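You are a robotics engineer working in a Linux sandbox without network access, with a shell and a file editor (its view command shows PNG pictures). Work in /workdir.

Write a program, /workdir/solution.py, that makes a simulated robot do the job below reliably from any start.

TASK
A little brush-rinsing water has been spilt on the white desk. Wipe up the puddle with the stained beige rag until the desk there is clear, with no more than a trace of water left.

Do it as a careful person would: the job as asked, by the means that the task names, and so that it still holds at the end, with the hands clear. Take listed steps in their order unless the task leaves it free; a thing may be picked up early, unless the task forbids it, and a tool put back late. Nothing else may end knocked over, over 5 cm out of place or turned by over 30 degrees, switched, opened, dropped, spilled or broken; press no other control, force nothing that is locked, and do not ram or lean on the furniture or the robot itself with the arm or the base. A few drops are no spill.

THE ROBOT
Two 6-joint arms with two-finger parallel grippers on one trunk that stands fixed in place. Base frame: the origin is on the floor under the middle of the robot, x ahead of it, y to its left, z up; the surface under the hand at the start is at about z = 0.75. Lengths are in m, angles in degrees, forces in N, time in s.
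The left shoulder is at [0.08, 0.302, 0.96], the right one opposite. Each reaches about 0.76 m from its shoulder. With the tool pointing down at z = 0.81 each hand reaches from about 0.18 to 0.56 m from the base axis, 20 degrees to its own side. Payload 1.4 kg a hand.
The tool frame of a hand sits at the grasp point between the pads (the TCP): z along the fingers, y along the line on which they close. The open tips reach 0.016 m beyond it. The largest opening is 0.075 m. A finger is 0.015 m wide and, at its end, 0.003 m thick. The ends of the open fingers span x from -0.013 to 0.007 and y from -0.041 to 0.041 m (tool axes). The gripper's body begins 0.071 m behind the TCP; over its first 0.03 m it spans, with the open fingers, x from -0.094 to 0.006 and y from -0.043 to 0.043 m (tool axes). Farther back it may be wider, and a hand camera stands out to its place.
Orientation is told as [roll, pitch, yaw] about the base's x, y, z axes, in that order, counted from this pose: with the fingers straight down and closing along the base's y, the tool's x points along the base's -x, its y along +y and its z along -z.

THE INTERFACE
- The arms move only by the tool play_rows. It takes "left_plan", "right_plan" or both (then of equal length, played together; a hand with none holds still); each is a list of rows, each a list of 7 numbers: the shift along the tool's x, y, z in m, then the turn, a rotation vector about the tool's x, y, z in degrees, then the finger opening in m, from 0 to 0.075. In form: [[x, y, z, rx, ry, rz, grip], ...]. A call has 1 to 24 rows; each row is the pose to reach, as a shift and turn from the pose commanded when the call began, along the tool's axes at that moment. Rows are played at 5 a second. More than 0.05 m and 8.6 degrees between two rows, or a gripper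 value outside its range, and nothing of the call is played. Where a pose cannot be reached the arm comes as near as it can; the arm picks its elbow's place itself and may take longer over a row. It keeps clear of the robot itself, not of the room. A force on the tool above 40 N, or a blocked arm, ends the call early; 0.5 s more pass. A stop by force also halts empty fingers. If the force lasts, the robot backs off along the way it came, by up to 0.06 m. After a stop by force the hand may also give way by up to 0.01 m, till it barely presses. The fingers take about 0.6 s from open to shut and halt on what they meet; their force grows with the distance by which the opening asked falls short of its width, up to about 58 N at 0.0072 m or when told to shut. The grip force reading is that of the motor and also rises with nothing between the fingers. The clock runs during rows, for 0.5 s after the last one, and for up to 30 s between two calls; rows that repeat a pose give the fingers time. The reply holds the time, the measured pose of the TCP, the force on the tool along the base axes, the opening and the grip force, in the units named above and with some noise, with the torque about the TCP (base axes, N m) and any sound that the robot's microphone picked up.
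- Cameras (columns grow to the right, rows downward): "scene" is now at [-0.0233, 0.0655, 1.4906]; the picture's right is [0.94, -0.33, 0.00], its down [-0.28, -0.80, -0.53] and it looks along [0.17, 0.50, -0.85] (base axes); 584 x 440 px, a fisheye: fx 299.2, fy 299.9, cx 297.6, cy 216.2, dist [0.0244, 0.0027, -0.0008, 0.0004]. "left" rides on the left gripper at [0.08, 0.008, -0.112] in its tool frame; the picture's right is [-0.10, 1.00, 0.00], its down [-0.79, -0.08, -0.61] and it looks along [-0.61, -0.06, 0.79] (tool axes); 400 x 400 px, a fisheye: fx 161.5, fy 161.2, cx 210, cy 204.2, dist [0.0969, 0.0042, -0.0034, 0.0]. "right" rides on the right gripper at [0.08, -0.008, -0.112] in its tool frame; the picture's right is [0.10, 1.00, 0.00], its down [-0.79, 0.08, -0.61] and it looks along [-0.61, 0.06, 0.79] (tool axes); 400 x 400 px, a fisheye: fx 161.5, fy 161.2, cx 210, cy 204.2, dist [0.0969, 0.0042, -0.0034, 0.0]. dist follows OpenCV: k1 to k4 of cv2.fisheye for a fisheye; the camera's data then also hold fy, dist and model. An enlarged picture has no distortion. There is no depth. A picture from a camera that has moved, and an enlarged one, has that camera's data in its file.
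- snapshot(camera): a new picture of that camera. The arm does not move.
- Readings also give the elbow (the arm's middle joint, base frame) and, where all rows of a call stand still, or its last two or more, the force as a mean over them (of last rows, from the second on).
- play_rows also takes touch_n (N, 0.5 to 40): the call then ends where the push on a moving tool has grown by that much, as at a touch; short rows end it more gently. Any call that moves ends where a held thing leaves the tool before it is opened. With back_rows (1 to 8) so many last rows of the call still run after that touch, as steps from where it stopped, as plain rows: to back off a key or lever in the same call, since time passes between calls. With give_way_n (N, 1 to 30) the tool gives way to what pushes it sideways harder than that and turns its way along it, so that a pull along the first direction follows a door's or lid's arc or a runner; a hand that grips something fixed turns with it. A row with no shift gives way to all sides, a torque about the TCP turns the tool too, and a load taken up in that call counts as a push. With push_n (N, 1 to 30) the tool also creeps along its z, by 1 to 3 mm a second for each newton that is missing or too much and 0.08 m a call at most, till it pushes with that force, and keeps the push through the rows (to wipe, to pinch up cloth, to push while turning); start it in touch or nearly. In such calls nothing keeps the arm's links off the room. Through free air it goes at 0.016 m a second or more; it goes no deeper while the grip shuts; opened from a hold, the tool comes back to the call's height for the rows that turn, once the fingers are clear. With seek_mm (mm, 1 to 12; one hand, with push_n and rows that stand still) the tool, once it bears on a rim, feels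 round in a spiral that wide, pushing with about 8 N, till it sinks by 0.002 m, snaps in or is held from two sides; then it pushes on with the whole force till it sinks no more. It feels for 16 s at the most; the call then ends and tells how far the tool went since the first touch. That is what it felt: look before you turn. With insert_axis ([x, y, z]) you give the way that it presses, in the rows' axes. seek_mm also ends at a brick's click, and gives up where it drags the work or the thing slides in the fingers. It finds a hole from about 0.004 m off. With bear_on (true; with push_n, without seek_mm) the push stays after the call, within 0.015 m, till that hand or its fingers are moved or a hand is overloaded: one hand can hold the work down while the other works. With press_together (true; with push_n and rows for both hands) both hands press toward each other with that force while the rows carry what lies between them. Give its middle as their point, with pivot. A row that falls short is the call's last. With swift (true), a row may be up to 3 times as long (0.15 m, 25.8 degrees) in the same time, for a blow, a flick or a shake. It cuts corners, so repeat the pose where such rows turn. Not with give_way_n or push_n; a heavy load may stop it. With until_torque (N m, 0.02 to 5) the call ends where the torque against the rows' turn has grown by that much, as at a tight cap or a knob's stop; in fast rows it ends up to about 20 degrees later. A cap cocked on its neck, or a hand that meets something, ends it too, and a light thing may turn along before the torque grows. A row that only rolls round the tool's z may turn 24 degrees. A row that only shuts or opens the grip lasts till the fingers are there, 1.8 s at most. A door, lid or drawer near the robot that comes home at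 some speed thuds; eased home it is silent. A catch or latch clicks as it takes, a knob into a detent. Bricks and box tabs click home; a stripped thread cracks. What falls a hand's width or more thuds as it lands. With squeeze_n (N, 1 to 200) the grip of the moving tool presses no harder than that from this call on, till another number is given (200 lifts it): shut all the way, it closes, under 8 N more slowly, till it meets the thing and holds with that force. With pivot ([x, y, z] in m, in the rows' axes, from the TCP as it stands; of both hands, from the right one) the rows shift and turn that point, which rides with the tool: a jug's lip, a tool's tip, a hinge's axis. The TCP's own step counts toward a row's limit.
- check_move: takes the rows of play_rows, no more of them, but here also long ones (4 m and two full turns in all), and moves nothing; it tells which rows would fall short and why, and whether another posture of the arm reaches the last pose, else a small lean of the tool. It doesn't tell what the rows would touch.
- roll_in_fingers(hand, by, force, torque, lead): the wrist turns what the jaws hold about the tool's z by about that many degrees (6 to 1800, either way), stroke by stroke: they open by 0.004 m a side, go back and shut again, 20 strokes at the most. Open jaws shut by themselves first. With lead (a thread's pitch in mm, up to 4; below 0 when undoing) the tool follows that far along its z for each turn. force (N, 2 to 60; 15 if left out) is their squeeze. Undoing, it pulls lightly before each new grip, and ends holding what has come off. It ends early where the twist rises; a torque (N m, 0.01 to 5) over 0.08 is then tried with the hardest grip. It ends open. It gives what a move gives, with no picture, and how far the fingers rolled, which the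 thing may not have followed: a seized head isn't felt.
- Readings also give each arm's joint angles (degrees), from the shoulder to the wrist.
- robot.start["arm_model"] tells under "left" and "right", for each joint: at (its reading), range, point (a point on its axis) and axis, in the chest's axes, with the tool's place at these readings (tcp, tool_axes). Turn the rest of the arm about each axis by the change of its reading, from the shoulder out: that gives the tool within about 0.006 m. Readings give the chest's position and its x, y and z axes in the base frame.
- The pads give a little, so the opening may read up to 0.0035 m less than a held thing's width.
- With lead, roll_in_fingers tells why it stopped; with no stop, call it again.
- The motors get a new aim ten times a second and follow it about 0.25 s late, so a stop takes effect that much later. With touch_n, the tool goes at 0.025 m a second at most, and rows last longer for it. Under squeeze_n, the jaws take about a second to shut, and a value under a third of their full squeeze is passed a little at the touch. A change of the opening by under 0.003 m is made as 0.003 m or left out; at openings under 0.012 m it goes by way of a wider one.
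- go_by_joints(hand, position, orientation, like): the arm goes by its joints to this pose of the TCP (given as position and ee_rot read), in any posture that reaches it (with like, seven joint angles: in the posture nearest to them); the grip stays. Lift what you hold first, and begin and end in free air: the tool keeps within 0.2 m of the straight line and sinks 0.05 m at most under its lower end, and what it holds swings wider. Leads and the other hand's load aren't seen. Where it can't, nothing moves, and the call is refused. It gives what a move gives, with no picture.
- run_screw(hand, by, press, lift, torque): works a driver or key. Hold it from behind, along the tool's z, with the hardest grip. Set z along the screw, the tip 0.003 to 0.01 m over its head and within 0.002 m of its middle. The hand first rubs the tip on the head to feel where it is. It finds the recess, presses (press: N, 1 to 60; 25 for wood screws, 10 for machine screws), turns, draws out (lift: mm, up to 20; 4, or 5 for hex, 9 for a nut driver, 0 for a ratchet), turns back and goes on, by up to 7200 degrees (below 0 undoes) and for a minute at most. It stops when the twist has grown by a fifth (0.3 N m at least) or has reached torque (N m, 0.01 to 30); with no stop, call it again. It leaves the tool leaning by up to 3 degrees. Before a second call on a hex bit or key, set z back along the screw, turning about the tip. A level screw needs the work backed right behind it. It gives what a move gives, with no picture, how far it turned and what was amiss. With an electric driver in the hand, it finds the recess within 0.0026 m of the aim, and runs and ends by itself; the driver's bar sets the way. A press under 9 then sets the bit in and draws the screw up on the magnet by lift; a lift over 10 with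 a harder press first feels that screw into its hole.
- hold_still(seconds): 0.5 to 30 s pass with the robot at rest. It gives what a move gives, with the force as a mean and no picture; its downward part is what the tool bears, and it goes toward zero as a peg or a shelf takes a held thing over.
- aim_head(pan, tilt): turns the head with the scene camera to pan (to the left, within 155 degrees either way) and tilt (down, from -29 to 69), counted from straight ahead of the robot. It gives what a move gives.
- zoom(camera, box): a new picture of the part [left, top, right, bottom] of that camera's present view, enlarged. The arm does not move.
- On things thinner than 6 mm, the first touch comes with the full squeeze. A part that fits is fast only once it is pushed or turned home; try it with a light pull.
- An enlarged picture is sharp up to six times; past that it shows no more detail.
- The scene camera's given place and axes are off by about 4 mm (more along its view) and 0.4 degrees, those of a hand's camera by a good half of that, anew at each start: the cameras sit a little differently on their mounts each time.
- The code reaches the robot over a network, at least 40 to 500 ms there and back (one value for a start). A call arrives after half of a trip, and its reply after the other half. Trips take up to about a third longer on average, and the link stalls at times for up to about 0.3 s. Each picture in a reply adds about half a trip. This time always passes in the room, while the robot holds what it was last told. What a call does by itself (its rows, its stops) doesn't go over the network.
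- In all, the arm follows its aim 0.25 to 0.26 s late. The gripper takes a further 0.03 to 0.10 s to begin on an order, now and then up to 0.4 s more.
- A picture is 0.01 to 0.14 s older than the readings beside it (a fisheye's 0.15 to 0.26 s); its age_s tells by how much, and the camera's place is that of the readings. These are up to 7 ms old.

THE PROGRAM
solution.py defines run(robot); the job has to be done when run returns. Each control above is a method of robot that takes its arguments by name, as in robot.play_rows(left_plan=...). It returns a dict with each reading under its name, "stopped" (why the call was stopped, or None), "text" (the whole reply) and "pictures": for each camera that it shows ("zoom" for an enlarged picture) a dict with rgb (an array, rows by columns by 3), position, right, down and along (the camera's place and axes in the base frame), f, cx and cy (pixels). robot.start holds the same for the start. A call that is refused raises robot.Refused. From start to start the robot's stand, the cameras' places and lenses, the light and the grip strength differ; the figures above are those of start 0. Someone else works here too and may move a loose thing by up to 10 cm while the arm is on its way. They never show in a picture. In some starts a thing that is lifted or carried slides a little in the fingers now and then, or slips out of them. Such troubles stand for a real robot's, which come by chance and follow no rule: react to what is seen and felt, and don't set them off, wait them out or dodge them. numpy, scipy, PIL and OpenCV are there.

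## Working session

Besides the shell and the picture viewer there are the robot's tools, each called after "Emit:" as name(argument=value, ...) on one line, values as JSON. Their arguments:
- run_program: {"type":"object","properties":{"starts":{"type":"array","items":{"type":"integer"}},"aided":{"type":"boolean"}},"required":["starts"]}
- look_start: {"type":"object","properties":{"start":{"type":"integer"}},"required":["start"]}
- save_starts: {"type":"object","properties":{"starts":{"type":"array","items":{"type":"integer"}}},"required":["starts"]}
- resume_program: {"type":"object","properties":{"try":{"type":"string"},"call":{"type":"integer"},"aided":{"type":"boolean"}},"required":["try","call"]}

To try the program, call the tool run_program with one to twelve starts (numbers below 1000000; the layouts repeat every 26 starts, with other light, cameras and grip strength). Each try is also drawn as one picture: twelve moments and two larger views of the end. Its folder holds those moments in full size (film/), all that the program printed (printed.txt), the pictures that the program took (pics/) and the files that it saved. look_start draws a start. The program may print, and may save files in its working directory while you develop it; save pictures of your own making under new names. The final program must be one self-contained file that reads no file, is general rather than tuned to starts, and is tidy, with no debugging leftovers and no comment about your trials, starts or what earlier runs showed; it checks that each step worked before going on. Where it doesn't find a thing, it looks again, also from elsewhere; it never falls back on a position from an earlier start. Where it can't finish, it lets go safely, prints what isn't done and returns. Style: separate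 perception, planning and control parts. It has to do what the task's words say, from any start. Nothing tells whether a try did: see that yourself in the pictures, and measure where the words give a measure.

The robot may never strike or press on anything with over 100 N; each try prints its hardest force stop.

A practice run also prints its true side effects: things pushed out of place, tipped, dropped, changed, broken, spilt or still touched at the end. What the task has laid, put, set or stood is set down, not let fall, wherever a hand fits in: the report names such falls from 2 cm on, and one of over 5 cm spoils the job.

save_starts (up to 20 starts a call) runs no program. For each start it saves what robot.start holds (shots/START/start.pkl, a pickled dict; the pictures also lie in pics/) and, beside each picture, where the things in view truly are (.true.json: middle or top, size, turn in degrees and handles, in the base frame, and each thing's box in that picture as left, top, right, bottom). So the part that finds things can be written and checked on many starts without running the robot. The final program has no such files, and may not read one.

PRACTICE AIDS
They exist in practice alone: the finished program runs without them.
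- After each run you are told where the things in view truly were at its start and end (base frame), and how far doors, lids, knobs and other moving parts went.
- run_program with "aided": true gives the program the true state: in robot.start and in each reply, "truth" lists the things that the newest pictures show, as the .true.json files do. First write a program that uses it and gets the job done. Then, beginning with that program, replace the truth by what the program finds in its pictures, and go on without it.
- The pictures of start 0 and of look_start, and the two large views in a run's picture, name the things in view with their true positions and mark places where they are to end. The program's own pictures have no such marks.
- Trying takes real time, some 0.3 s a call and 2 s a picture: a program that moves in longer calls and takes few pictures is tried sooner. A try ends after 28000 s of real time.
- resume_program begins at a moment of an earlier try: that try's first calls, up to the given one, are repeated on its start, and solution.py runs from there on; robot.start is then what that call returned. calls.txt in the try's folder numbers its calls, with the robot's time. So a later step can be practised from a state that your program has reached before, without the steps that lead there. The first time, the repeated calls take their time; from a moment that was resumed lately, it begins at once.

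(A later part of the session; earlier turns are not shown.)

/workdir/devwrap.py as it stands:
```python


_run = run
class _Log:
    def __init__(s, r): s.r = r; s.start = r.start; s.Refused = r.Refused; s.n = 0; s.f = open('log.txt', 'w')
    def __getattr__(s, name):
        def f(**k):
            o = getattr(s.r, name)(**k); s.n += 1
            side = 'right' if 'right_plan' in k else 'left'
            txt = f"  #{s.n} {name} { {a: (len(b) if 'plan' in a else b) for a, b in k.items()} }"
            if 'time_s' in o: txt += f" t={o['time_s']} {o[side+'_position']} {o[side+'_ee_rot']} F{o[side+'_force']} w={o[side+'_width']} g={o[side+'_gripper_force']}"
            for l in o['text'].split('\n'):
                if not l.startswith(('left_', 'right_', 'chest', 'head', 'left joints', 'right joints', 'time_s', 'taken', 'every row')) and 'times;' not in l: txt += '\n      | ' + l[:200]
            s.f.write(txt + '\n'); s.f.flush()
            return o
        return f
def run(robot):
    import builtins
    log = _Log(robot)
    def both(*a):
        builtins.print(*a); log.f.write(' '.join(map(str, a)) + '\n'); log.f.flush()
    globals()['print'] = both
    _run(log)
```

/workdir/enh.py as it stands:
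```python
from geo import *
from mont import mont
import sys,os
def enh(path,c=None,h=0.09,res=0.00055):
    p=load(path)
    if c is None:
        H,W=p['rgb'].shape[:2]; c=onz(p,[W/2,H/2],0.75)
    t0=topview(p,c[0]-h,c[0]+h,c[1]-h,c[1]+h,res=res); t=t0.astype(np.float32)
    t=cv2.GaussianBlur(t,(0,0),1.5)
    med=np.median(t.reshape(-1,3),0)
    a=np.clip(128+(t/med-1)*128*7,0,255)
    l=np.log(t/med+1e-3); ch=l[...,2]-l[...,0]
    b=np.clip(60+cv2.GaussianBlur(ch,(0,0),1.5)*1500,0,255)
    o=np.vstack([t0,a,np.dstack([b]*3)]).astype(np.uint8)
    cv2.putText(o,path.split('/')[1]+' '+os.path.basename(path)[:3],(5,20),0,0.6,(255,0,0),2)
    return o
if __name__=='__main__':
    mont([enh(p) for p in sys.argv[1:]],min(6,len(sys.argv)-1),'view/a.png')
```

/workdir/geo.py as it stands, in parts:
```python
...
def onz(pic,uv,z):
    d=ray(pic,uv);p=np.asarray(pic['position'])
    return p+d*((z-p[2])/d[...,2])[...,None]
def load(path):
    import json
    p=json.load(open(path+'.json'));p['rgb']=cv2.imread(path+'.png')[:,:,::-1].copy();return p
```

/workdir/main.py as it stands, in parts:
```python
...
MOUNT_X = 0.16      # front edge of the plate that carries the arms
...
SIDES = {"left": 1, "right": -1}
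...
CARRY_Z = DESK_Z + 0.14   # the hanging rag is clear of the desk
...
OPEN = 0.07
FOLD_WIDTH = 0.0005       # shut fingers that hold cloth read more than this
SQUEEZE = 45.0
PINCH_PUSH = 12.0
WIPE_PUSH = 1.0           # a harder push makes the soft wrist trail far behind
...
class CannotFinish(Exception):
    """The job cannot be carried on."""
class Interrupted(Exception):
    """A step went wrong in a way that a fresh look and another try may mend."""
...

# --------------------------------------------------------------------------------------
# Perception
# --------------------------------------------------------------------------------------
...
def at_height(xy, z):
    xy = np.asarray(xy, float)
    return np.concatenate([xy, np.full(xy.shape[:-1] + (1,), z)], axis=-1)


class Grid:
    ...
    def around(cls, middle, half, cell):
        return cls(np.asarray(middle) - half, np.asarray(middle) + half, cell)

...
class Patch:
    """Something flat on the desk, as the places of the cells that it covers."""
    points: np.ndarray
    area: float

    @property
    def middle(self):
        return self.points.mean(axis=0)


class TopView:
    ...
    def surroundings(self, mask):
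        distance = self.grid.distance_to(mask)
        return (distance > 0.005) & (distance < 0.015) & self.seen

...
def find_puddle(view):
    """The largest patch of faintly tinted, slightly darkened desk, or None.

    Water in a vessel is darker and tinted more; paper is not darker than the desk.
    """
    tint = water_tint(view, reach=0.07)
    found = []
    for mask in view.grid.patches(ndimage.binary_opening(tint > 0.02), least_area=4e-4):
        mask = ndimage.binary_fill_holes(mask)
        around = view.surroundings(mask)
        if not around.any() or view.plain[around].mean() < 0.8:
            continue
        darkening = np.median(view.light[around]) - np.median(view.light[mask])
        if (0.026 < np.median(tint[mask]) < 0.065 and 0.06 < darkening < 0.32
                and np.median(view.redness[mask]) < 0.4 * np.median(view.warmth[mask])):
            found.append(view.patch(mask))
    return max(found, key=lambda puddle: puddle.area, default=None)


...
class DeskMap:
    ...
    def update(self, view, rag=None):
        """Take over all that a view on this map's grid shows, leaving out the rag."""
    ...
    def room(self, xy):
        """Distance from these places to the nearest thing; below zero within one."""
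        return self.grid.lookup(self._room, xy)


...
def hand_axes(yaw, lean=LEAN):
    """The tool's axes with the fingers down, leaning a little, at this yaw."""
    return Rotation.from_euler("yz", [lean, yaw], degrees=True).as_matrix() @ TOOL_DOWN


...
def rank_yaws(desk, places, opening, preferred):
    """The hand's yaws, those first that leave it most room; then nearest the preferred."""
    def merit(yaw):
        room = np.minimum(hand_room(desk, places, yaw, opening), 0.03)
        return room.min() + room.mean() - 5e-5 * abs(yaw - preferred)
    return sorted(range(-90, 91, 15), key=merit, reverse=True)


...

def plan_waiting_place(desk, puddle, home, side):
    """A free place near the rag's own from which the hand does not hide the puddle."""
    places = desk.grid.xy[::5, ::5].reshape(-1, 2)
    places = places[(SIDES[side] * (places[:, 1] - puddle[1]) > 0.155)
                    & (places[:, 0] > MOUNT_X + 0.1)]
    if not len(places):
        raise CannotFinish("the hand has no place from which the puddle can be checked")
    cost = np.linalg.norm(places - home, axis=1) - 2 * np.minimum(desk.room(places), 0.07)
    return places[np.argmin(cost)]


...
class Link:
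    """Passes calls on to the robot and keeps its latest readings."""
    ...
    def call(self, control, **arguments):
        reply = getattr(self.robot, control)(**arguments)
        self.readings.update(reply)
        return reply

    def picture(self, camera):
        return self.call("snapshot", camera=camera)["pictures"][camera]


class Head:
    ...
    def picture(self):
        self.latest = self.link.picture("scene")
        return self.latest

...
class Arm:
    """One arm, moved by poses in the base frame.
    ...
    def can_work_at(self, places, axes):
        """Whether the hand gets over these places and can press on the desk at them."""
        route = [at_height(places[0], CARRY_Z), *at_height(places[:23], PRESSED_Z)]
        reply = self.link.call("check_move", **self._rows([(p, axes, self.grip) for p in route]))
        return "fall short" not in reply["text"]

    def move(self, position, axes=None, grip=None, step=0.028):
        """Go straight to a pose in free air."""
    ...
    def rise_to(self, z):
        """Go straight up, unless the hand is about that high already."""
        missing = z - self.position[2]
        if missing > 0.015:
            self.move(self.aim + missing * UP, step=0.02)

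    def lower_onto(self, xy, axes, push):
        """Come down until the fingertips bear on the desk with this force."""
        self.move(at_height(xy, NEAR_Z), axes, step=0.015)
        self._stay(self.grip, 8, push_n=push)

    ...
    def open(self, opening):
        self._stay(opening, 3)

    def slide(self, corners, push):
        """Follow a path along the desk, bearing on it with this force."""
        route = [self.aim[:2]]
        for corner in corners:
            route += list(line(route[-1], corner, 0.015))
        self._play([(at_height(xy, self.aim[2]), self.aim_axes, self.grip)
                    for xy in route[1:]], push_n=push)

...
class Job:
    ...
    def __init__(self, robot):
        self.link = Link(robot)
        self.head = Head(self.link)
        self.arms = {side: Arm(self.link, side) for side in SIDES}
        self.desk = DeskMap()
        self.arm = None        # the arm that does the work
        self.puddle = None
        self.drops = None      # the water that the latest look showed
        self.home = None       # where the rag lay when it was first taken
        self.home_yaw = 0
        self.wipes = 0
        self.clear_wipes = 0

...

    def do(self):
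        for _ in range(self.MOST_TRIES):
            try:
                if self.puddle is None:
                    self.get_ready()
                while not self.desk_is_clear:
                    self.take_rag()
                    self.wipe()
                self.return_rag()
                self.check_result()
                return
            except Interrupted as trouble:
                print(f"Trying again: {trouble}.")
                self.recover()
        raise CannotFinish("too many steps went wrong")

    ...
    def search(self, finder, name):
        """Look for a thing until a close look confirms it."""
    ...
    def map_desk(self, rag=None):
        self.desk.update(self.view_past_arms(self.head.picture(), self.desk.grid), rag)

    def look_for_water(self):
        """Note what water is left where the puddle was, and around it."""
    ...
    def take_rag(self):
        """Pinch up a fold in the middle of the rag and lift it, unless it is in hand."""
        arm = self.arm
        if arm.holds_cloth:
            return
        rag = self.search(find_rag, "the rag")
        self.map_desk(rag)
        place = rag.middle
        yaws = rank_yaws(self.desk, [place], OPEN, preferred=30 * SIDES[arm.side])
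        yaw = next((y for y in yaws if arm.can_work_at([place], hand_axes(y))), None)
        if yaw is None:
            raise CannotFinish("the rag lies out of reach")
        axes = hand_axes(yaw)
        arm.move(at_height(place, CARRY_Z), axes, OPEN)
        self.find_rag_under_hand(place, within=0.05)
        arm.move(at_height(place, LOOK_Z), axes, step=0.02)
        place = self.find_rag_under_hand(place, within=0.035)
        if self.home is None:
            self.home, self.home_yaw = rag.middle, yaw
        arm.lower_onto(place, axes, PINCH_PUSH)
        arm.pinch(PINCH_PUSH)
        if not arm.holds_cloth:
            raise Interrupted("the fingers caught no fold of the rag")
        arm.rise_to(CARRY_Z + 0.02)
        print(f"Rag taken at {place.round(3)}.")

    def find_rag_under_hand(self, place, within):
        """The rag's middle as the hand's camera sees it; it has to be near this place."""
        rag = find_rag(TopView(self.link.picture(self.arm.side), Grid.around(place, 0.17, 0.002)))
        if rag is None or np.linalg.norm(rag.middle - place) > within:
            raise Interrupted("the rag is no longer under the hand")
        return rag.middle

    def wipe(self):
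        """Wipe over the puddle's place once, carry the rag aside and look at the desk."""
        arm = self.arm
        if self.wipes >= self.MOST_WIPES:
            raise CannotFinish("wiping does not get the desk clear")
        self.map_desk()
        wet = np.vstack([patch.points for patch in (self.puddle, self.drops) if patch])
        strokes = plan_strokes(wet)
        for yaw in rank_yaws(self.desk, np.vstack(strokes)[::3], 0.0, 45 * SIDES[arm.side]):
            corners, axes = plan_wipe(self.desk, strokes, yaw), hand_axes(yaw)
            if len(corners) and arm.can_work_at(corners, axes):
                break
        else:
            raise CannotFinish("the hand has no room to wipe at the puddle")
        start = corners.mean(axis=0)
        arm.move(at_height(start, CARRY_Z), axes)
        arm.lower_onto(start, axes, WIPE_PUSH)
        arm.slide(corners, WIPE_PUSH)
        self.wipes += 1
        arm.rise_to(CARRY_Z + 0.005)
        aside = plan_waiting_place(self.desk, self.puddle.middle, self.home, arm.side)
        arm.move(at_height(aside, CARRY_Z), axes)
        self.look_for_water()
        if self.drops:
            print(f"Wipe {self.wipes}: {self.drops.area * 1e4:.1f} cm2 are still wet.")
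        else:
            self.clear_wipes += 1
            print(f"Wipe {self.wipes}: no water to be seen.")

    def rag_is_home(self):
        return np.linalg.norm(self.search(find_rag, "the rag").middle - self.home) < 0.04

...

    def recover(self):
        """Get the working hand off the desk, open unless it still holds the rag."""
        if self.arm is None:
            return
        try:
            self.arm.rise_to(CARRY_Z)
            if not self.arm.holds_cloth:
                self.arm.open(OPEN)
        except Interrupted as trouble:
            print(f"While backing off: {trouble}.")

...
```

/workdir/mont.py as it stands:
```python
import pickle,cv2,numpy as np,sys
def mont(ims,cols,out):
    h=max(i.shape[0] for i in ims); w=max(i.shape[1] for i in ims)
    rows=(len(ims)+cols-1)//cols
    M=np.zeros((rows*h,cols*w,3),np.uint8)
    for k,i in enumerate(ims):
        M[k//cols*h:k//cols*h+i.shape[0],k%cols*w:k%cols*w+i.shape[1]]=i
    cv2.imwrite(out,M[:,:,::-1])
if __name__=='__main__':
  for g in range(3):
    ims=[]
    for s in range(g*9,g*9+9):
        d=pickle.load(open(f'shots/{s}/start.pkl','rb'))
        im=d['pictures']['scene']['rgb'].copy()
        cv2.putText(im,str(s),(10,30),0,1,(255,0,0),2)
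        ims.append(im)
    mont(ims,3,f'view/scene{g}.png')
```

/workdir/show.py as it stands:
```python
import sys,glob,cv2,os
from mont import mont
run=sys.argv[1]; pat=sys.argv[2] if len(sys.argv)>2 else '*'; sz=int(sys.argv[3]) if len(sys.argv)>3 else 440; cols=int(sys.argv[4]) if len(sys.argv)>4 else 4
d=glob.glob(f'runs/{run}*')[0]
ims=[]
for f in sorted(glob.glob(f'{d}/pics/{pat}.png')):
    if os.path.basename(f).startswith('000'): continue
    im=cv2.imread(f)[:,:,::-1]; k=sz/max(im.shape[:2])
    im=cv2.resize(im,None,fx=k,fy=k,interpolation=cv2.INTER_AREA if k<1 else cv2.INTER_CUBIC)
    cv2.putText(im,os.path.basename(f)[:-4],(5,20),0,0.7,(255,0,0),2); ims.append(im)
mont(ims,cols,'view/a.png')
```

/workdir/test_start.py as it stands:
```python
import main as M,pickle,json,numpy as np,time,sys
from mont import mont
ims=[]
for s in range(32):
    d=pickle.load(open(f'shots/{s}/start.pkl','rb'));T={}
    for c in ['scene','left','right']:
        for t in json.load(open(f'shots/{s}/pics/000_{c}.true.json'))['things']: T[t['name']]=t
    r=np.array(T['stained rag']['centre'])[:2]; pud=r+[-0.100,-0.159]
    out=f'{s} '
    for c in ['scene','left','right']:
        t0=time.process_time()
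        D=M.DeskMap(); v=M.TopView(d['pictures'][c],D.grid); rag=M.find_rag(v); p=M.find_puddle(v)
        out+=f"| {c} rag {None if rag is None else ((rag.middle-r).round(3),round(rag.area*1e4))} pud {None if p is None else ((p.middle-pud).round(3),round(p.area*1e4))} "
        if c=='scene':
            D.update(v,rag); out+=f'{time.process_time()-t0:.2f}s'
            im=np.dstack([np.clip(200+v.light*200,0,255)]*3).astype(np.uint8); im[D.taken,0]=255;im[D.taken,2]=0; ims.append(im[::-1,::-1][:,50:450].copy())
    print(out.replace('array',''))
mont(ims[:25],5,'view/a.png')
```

```bash
cd /workdir && ls runs/013_start9; sed -n 15,32p runs/013_start9/log.txt; for s in runs/013*; do grep -A1 squeeze $s/log.txt | cut -c1-170 | sed 's/.*F\[/F[/' | tr '\n' ' '; grep -c '|' $s/log.txt; done; cat > fin.py <<'E'
import sys,glob,re,numpy as np,cv2
from geo import *
from mont import mont
from enh import enh
ims=[]
for d in sorted(sum([glob.glob(f'runs/{r}*') for r in sys.argv[1:]],[])):
    txt=open(d+'/printed.txt').read()
    m=re.search(r'Puddle of \d+ cm2 at \[\s*(\S+?),?\s+(\S+?)\s*\]',txt); c=np.array([float(m[1]),float(m[2])])
    fs=[]
    for f in sorted(glob.glob(d+'/pics/*zoom.png')):
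        p=load(f[:-4]); H,W=p['rgb'].shape[:2]
        if np.linalg.norm(onz(p,[W/2,H/2],0.75)[:2]-c)<0.03: fs.append(f[:-4])
    a=enh(fs[0],c,0.08,0.001); n=a.shape[0]//3
    ims.append(np.vstack([a[:n],enh(fs[-2],c,0.08,0.001)[n:2*n],enh(fs[-1],c,0.08,0.001)]))
mont(ims,12,'view/a.png')
E
python fin.py 013
```

```text
calls.txt
film
film.png
log.txt
pics
printed.txt
solution.py
  #14 snapshot {'camera': 'left'}
  #15 play_rows {'left_plan': 5} t=14.9 [0.4096, 0.2818, 0.8128] [-0.6, 7.3, 29.9] F[-0.3, 0.8, 2.3] w=0.07 g=0.0
  #16 snapshot {'camera': 'left'}
  #17 play_rows {'left_plan': 3} t=16.6 [0.3932, 0.2823, 0.7767] [-0.2, 8.0, 30.1] F[1.0, 0.0, 2.2] w=0.07 g=0.0
  #18 play_rows {'left_plan': 8, 'push_n': 12.0} t=19.0 [0.3924, 0.2812, 0.7693] [-0.2, 7.9, 30.0] F[2.5, 0.9, 11.5] w=0.07 g=0.0
  #19 play_rows {'left_plan': 2, 'push_n': 12.0} t=21.2 [0.392, 0.2811, 0.769] [0.2, 7.9, 30.2] F[1.0, 0.8, 12.3] w=0.0629 g=0.0
  #20 play_rows {'left_plan': 2, 'push_n': 12.0} t=22.7 [0.3907, 0.2812, 0.7689] [0.1, 8.1, 30.2] F[-0.1, 0.5, 14.0] w=0.0539 g=0.0
  #21 play_rows {'left_plan': 2, 'push_n': 12.0} t=24.5 [0.39, 0.2825, 0.7684] [0.5, 8.1, 30.3] F[-1.3, 0.6, 14.9] w=0.044 g=0.7
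  #22 play_rows {'left_plan': 2, 'push_n': 12.0} t=25.9 [0.39, 0.2819, 0.7683] [0.3, 8.3, 30.1] F[-0.4, 1.3, 14.7] w=0.037 g=0.6
  #23 play_rows {'left_plan': 2, 'push_n': 12.0} t=27.2 [0.3896, 0.282, 0.7681] [0.3, 8.4, 30.2] F[-1.6, 1.1, 14.5] w=0.0302 g=0.2
  #24 play_rows {'left_plan': 2, 'push_n': 12.0} t=28.6 [0.3884, 0.283, 0.768] [0.8, 8.5, 30.2] F[-0.2, 0.5, 14.4] w=0.0203 g=0.7
  #25 play_rows {'left_plan': 3, 'squeeze_n': 45.0} t=30.3 [0.3876, 0.2821, 0.7677] [0.3, 8.9, 30.4] F[-0.4, 1.6, 13.6] w=0.0018 g=52.1
  #26 play_rows {'left_plan': 8} t=32.6 [0.3862, 0.281, 0.8778] [0.6, 9.5, 30.2] F[1.0, 0.8, -2.0] w=0.0018 g=52.1
Rag taken at [0.393 0.284].
  #27 snapshot {'camera': 'scene'}
  #28 check_move {'left_plan': 19}
  #29 play_rows {'left_plan': 7} t=35.7 [0.3093, 0.1215, 0.891] [-0.1, 7.5, 44.6] F[5.2, -1.1, 0.0] w=0.0018 g=52.3
  #30 play_rows {'left_plan': 8} t=38.0 [0.3097, 0.1208, 0.7846] [-0.7, 7.5, 45.0] F[-1.8, -0.2, 2.7] w=0.0018 g=51.7
F[-1.6, 2.5, 15.0] w=0.0019 g=51.9 F[-0.6, -0.1, -2.0] w=0.0019 g=51.8 0
F[0.6, 1.5, 14.8] w=0.0017 g=50.9 F[0.4, 0.3, -2.4] w=0.0017 g=51.0 0
F[-1.3, -0.2, 15.6] w=0.0018 g=59.1 F[0.9, 1.1, -4.3] w=0.0018 g=59.2 0
F[-0.9, 2.0, 15.1] w=0.0026 g=7.4 F[-1.6, 0.0, -3.7] w=0.002 g=5.3 0
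F[1.2, 2.0, 13.3] w=0.0018 g=54.9 F[0.9, -0.1, -2.8] w=0.0018 g=54.7 0
F[0.4, 1.7, 14.2] w=0.0019 g=49.5 F[1.0, -0.9, -2.7] w=0.0019 g=50.2 0
F[-2.0, 1.2, 14.9] w=0.0018 g=51.8 F[-0.4, 0.8, -3.2] w=0.0018 g=52.2 0
F[1.6, 2.6, 15.2] w=0.0019 g=52.9 F[-0.7, 0.4, -2.2] w=0.0019 g=53.1 0
F[-1.2, 2.3, 14.6] w=0.0019 g=57.8 F[-1.0, 1.0, -2.7] w=0.0019 g=58.2 0
F[-0.4, 1.6, 13.6] w=0.0018 g=52.1 F[1.0, 0.8, -2.0] w=0.0018 g=52.1 0
```

View /workdir/view/a.png

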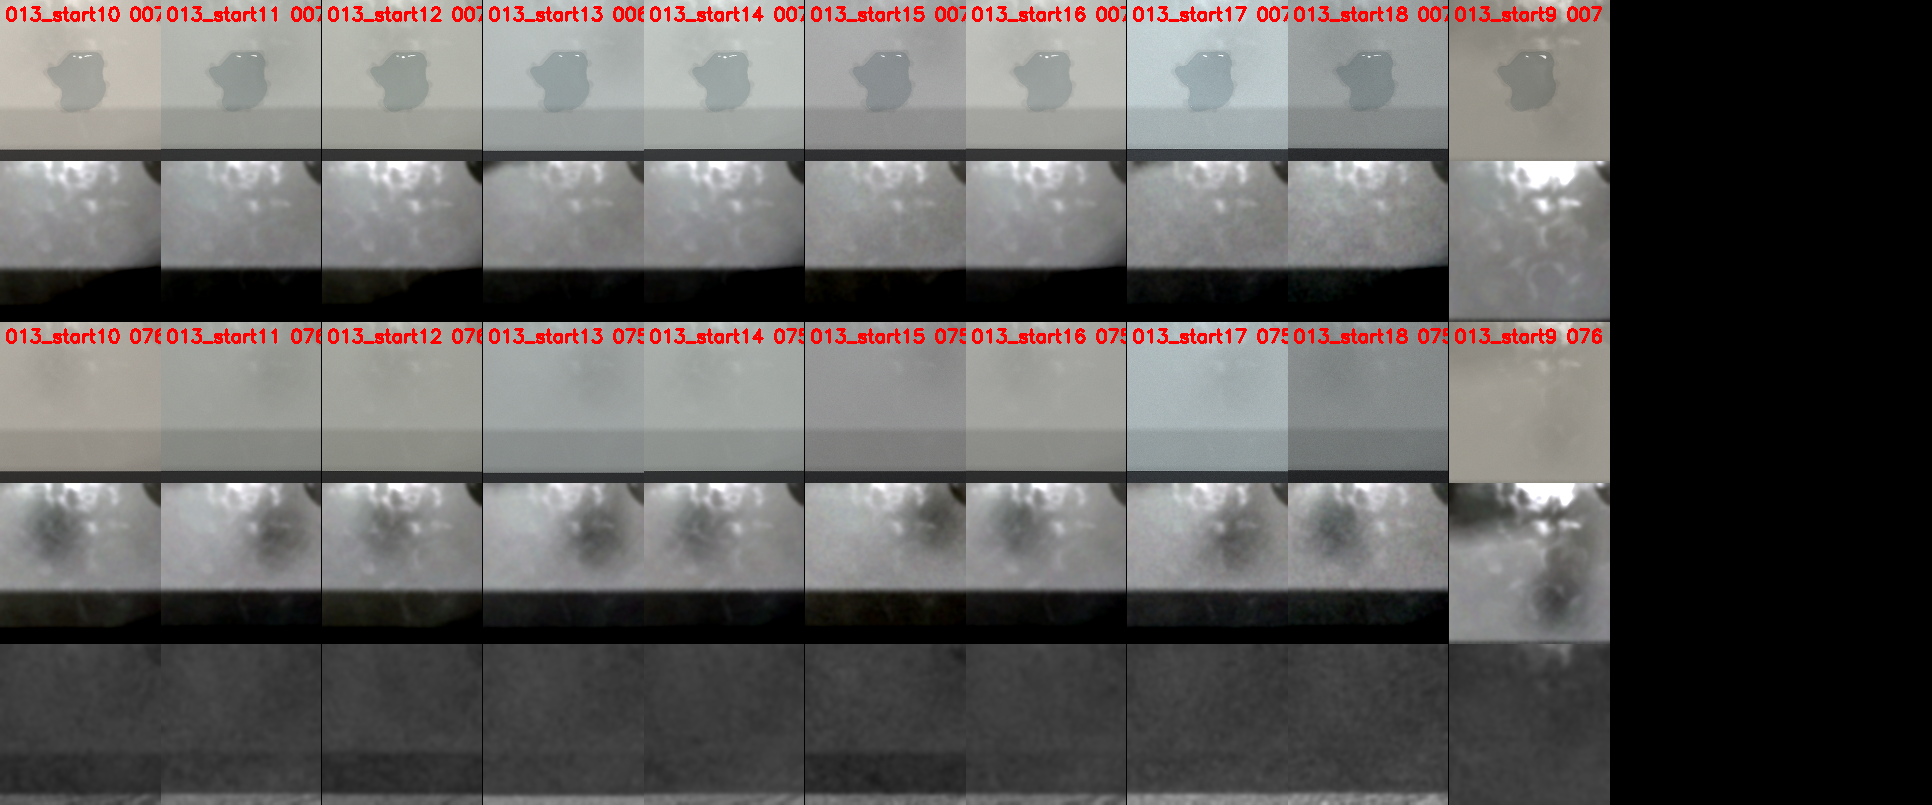

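```bash
cd /workdir && grep -n squeeze runs/013_start13/log.txt | cut -c1-60 && cat > tail3.py <<'E'
def run(robot):
    r=_Log(robot)
    z=lambda g,n=1:[[0,0,0,0,0,0,g]]*n
    r.play_rows(left_plan=z(0,2),squeeze_n=45)
    r.play_rows(left_plan=z(0,2),squeeze_n=45)
    r.play_rows(left_plan=z(0,2),squeeze_n=30)
    L=Link(r); L.call('hold_still',seconds=0.5); a=Arm(L,'left'); a.grip=0.0
    a.rise_to(CARRY_Z+0.02); L.picture('left')
    a.move(np.array([0.26,0.125,CARRY_Z]),hand_axes(45)); L.picture('left')
    a.move(np.array([0.30,0.40,CARRY_Z]),hand_axes(30))
    a.lower_onto(np.array([0.28,0.40]),hand_axes(30),1); a.open(0.04); a.rise_to(CARRY_Z); L.picture('left')
    r.play_rows(left_plan=z(0,3),squeeze_n=45)
    r.play_rows(left_plan=z(0,3),squeeze_n=45)
    print(open('log.txt').read())
E
cat main.py devwrap.py tail3.py > solution.py
```

```text
25:  #24 play_rows {'left_plan': 3, 'squeeze_n': 45.0} t=30.
```

Emit:
resume_program(try="013_start13", call=24)

```text
start 13: the program ran to its end; ended at 52 s after 16 calls; force stops 0; side effects: rag was laid on the spill, not wiped over it; picture: runs/014_start13/film.png
truly, at the start (base frame, m): stained rag middle [0.359, 0.284, 0.757], its own corners [[0.423, 0.229, 0.753], [0.352, 0.199, 0.751], [0.266, 0.313, 0.751], [0.362, 0.322, 0.751]], 71% lying open; rinsing cup middle [0.396, 0.037, 0.793], turned 180.0 degrees; wax dauber middle [0.392, -0.042, 0.785], turned 180.0 degrees; yellow paint brush middle [0.384, -0.119, 0.837], turned -178.0 degrees; red paint brush middle [0.385, -0.132, 0.838], turned 179.0 degrees; brush pot middle [0.405, -0.125, 0.8], turned 180.0 degrees; yellow jar cap middle [0.384, 0.446, 0.789], turned -90.0 degrees; yellow paint jar middle [0.384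, 0.446, 0.771], turned -90.0 degrees; black jar cap middle [0.386, 0.522, 0.789], turned -90.0 degrees; red jar cap middle [0.447, 0.466, 0.789], turned -90.0 degrees; black paint jar middle [0.386, 0.522, 0.771], turned -90.0 degrees; open wax tin middle [0.49, -0.095, 0.76], turned 180.0 degrees; red paint jar middle [0.447, 0.466, 0.771], turned -90.0 degrees; green jar cap middle [0.51, 0.478, 0.789], turned -90.0 degrees; green paint jar middle [0.51, 0.478, 0.771], turned -90.0 degrees; grey insole middle [0.582, 0.023, 0.752], turned 3.0 degrees
truly, at the end (base frame, m): stained rag middle [0.288, 0.414, 0.76], its own corners [[0.349, 0.428, 0.752], [0.243, 0.388, 0.751], [0.202, 0.421, 0.751], [0.334, 0.438, 0.752]], 41% lying open; yellow jar cap middle [0.384, 0.446, 0.789], turned -90.0 degrees; yellow paint jar middle [0.384, 0.446, 0.771], turned -90.0 degrees; black jar cap middle [0.386, 0.522, 0.789], turned -90.0 degrees; black paint jar middle [0.386, 0.522, 0.771], turned -90.0 degrees; red jar cap middle [0.447, 0.466, 0.789], turned -90.0 degrees; red paint jar middle [0.447, 0.466, 0.771], turned -90.0 degrees; green jar cap middle [0.51, 0.478, 0.789], turned -90.0 degrees; green paint jar middle [0.51, 0.478, 0.771], turned -90.0 degrees; kitchen scale tare button middle [0.404, -0.505, 0.769], slid to -0.0 (shut 0.0, open 0.002); kitchen scale middle [0.49, -0.45, 0.759], turned -90.0 degrees; white paint jar middle [0.574, 0.412, 0.771], turned -90.0 degrees; red paint brush middle [0.385, -0.132, 0.838], turned 179.0 degrees; yellow paint brush middle [0.384, -0.119, 0.837], turned -178.0 degrees; mixing cup middle [0.585, 0.488, 0.773], turned 180.0 degrees; brush pot middle [0.405, -0.125, 0.8], turned 180.0 degrees
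truly, parts that move: kitchen scale tare button slides from 0 (shut) to 2 (open) mm: -0 at the start, -0 to -0 on the way, -0 at the end
  #1 play_rows {'left_plan': 2, 'squeeze_n': 45} t=31.0 [0.3478, 0.2837, 0.7694] [0.6, 8.3, 30.2] F[-0.6, 2.5, 15.0] w=0.0026 g=6.8
  #2 play_rows {'left_plan': 2, 'squeeze_n': 45} t=32.0 [0.3478, 0.2837, 0.7694] [0.6, 8.3, 30.2] F[-0.6, 2.7, 14.0] w=0.0026 g=7.4
  #3 play_rows {'left_plan': 2, 'squeeze_n': 30} t=33.5 [0.3477, 0.2837, 0.7694] [0.6, 8.4, 30.2] F[-1.1, 2.5, 14.8] w=0.002 g=30.9
  #4 hold_still {'seconds': 0.5} t=34.6 [0.3477, 0.2837, 0.7694] [0.6, 8.4, 30.2] F[-0.6, 2.1, 15.3] w=0.002 g=31.0
  #5 play_rows {'left_plan': 8} t=36.9 [0.3436, 0.2816, 0.8825] [0.8, 8.9, 30.1] F[-0.3, 0.5, -2.2] w=0.0017 g=30.6
  #6 snapshot {'camera': 'left'}
  #7 play_rows {'left_plan': 7} t=39.0 [0.2642, 0.1257, 0.895] [-0.8, 7.8, 44.7] F[4.7, -1.0, 0.1] w=0.0017 g=31.0
  #8 snapshot {'camera': 'left'}
  #9 play_rows {'left_plan': 10} t=41.8 [0.295, 0.3958, 0.8916] [-0.4, 8.0, 30.9] F[-4.8, -3.0, -0.3] w=0.0017 g=30.5
  #10 play_rows {'left_plan': 8} t=44.0 [0.284, 0.4025, 0.7808] [-0.3, 7.4, 30.0] F[-2.4, -2.7, 2.5] w=0.0017 g=30.6
  #11 play_rows {'left_plan': 8, 'push_n': 1} t=46.2 [0.2827, 0.4019, 0.7756] [-0.1, 7.5, 29.8] F[-0.1, 0.2, 2.4] w=0.0017 g=30.3
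  #12 play_rows {'left_plan': 3} t=47.6 [0.2819, 0.4022, 0.7748] [-0.1, 7.8, 29.7] F[-1.6, -0.2, 1.5] w=0.0399 g=0.1
  #13 play_rows {'left_plan': 6} t=49.5 [0.279, 0.3994, 0.8833] [0.0, 8.9, 29.6] F[-2.5, -1.0, -2.8] w=0.0399 g=0.1
  #14 snapshot {'camera': 'left'}
  #15 play_rows {'left_plan': 3, 'squeeze_n': 45} t=51.0 [0.2785, 0.4003, 0.8839] [0.1, 8.9, 29.7] F[0.2, -0.3, -1.6] w=0.0 g=38.7
  #16 play_rows {'left_plan': 3, 'squeeze_n': 45} t=52.3 [0.2786, 0.4003, 0.884] [0.1, 8.9, 29.7] F[-0.3, 0.3, -1.5] w=0.0 g=38.4
```

```bash
cd /workdir && python show.py 014 '*left' 400 3
```

```text
(no output)
```

View /workdir/view/a.png

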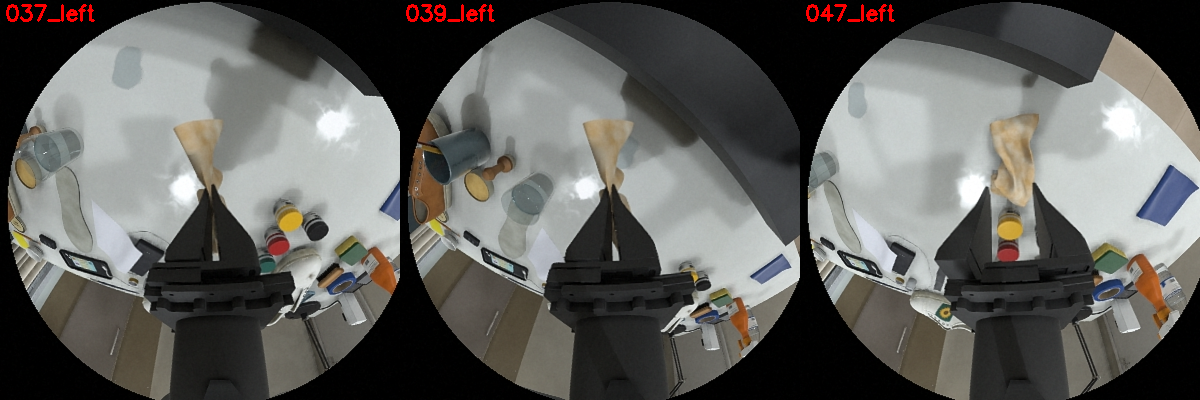

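```bash
cd /workdir && python - <<'E'
s=open('main.py').read()
def rep(a,b,n=1):
    global s
    assert s.count(a)==n,(a,s.count(a))
    s=s.replace(a,b)
rep("SQUEEZE = 45.0\n","SQUEEZE = 30.0\n")
rep("FOLD_WIDTH = 0.0005 ","FOLD_WIDTH = 0.0006 ")
rep('''        around = view.surroundings(mask)
        if not around.any() or view.plain[around].mean() < 0.8:
            continue
        darkening = np.median(view.light[around]) - np.median(view.light[mask])
''','''        around = view.surroundings(mask)
        if not around.any() or view.plain[around].mean() < 0.55:
            continue
        darkening = np.median(view.light[around & view.plain]) - np.median(view.light[mask])
''')
old=s[s.index('def plan_waiting_place'):s.index('# --------------------------------------------------------------------------------------\n# Control')]
rep(old,'''def plan_resting_place(desk, puddle, home, side):
    """A free place at or near the rag's own where neither rag nor hand hides the puddle."""
    places = desk.grid.xy[::5, ::5].reshape(-1, 2)
    places = places[(SIDES[side] * (places[:, 1] - puddle[1]) > 0.155)
                    & (places[:, 0] > MOUNT_X + 0.1)]
    if not len(places):
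        raise CannotFinish("the hand has no place from which the puddle can be checked")
    cost = np.linalg.norm(places - home, axis=1) - 2 * np.minimum(desk.room(places), 0.07)
    return places[np.argmin(cost)]


''')
rep('''        self.home = None       # where the rag lay when it was first taken
        self.home_yaw = 0
''','''        self.home = None       # where the rag lay when it was first taken
''')
rep('''    def do(self):''','''    @property
    def resting_place(self):
        return plan_resting_place(self.desk, self.puddle.middle, self.home, self.arm.side)

    def do(self):''')
rep('''        place = rag.middle
        yaws = rank_yaws(self.desk, [place], OPEN, preferred=30 * SIDES[arm.side])
        yaw = next((y for y in yaws if arm.can_work_at([place], hand_axes(y))), None)
        if yaw is None:
            raise CannotFinish("the rag lies out of reach")
        axes = hand_axes(yaw)
''','''        place = rag.middle
        axes = self.hand_axes_at(place)
''')
rep("self.home, self.home_yaw = rag.middle, yaw","self.home = rag.middle")
rep('''    def find_rag_under_hand(self''','''    def hand_axes_at(self, place):
        """The roomiest way of turning the open hand in which it reaches this place."""
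        for yaw in rank_yaws(self.desk, [place], OPEN, preferred=30 * SIDES[self.arm.side]):
            if self.arm.can_work_at([place], hand_axes(yaw)):
                return hand_axes(yaw)
        raise CannotFinish(f"the hand does not reach the desk at {place.round(3)}")

    def find_rag_under_hand(self''')
rep('''        aside = plan_waiting_place(self.desk, self.puddle.middle, self.home, arm.side)
        arm.move(at_height(aside, CARRY_Z), axes)
''','''        arm.move(at_height(self.resting_place, CARRY_Z), axes)
''')
old=s[s.index('    def rag_is_home(self'):s.index('    def recover(self')]
rep(old,'''    def rag_is_back(self):
        rag = self.search(find_rag, "the rag")
        return np.linalg.norm(rag.middle - self.resting_place) < 0.05

    def return_rag(self):
        """Lay the rag back in its place, unless it lies there already."""
        arm = self.arm
        if not arm.holds_cloth and self.rag_is_back():
            return
        self.take_rag()
        self.map_desk()
        place = self.resting_place
        axes = self.hand_axes_at(place)
        arm.move(at_height(place, CARRY_Z), axes)
        arm.lower_onto(place, axes, WIPE_PUSH)
        arm.open(0.04)
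        arm.rise_to(CARRY_Z)
        self.find_rag_under_hand(place, within=0.06)

    def check_result(self):
        """With both hands parked, see that the rag is back and the desk is clear."""
        if not self.rag_is_back():
            raise Interrupted("the rag does not lie in its place")
        self.look_for_water()
        if self.drops:
            raise Interrupted("there is still water on the desk")

''')
open('main.py','w').write(s)
E
python test_start.py | cut -c1-260 | awk -F'|' '{print $1, $2}' | cut -c1-80 | head -32 | grep -c None; python test_start.py | grep -o "pud (([^)]*)" | tr -d '[](),' | awk '{if ($2>0.05||$2<-0.05||$3>0.05||$3<-0.05) print}'
cat > faults.py <<'E'

class _Fault:
    """dev only: injects one trouble"""
    def __init__(s, r, mode):
        s.r = r; s.start = r.start; s.Refused = r.Refused; s.mode = mode; s.done = False; s.pushes = 0; s.held = False; s.lifted = 0; s.last = dict(r.start)
    def __getattr__(s, name):
        def f(**k):
            o = s.inject(name, k)
            if o is None: o = getattr(s.r, name)(**k)
            s.last.update(o)
            return o
        return f
    def arm(s):
        L = Link(s.r); L.readings = s.last; return Arm(L, 'left')
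    def drop(s, rows, k):
        kk = dict(k); kk['left_plan'] = rows
        s.last.update(s.r.play_rows(**kk)); a = s.arm(); a.open(0.03); a.rise_to(0.88)
        o = s.r.play_rows(left_plan=[[0]*7]*3); o['stopped'] = 'stopped in row 4 (left hand): the held thing left the tool'
        s.done = True; print('FAULT slip'); return o
    def inject(s, name, k):
        if s.done: return None
        kind = s.mode[0]
        if kind == 'move' and name == 'snapshot' and k['camera'] == 'left':
            s.lifted += 1
            if s.lifted == s.mode[2]:
                a = s.arm(); p, ax = a.position, a.axes; a.open(0.0)
                a.lower_onto(p[:2], ax, 3); a.slide([p[:2] + np.array(s.mode[1])], 3); a.rise_to(0.86); a.move(p, ax, OPEN)
                s.done = True; print('FAULT moved', s.mode)
        if name != 'play_rows' or 'left_plan' not in k: return None
        rows = k['left_plan']
        held = 0.0006 < s.last['left_width'] < 0.01
        if kind == 'carry' and held and 'push_n' not in k and np.hypot(*rows[-1][:2]) > 0.1:
            s.lifted += 1
            if s.lifted == s.mode[1]: return s.drop(rows[:max(1, int(len(rows) * s.mode[2]))], k)
        if kind == 'wipe' and held and 'push_n' in k and len(rows) == 24:
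            s.pushes += 1
            if s.pushes == s.mode[1]: return s.drop(rows[:s.mode[2]], k)

def run(robot):
    import builtins, os, re
    log = _Log(robot)
    def both(*a):
        builtins.print(*a); log.f.write(' '.join(map(str, a)) + '\n'); log.f.flush()
    globals()['print'] = both
    key = tuple(round(v, 3) for v in robot.start['left_position'])
    _run(_Fault(log, MODES[key]))
E
cat > mkfault.py <<'E'
import pickle,sys
modes=eval(sys.argv[1])
M={tuple(round(v,3) for v in pickle.load(open(f'shots/{s}/start.pkl','rb'))['left_position']):m for s,m in modes.items()}
open('solution.py','w').write(open('main.py').read()+open('devwrap.py').read()+open('faults.py').read()+f'\nMODES={M!r}\n')
E
python mkfault.py "{19:('move',(-0.06,-0.085),1),20:('move',(0.0,0.09),2),21:('move',(0.10,0.0),1),22:('carry',1,1.0),23:('wipe',2,22),24:('wipe',1,4)}"; python -c "import solution"
```

```text
0
pud  0.209 -0.077
pud  0.168 -0.133
pud  0.14  -0.151
pud  0.193 -0.091
pud  0.16  -0.147
pud  0.192 -0.176
pud  0.143 -0.108
pud  0.14  -0.102
pud  0.155 -0.122
```

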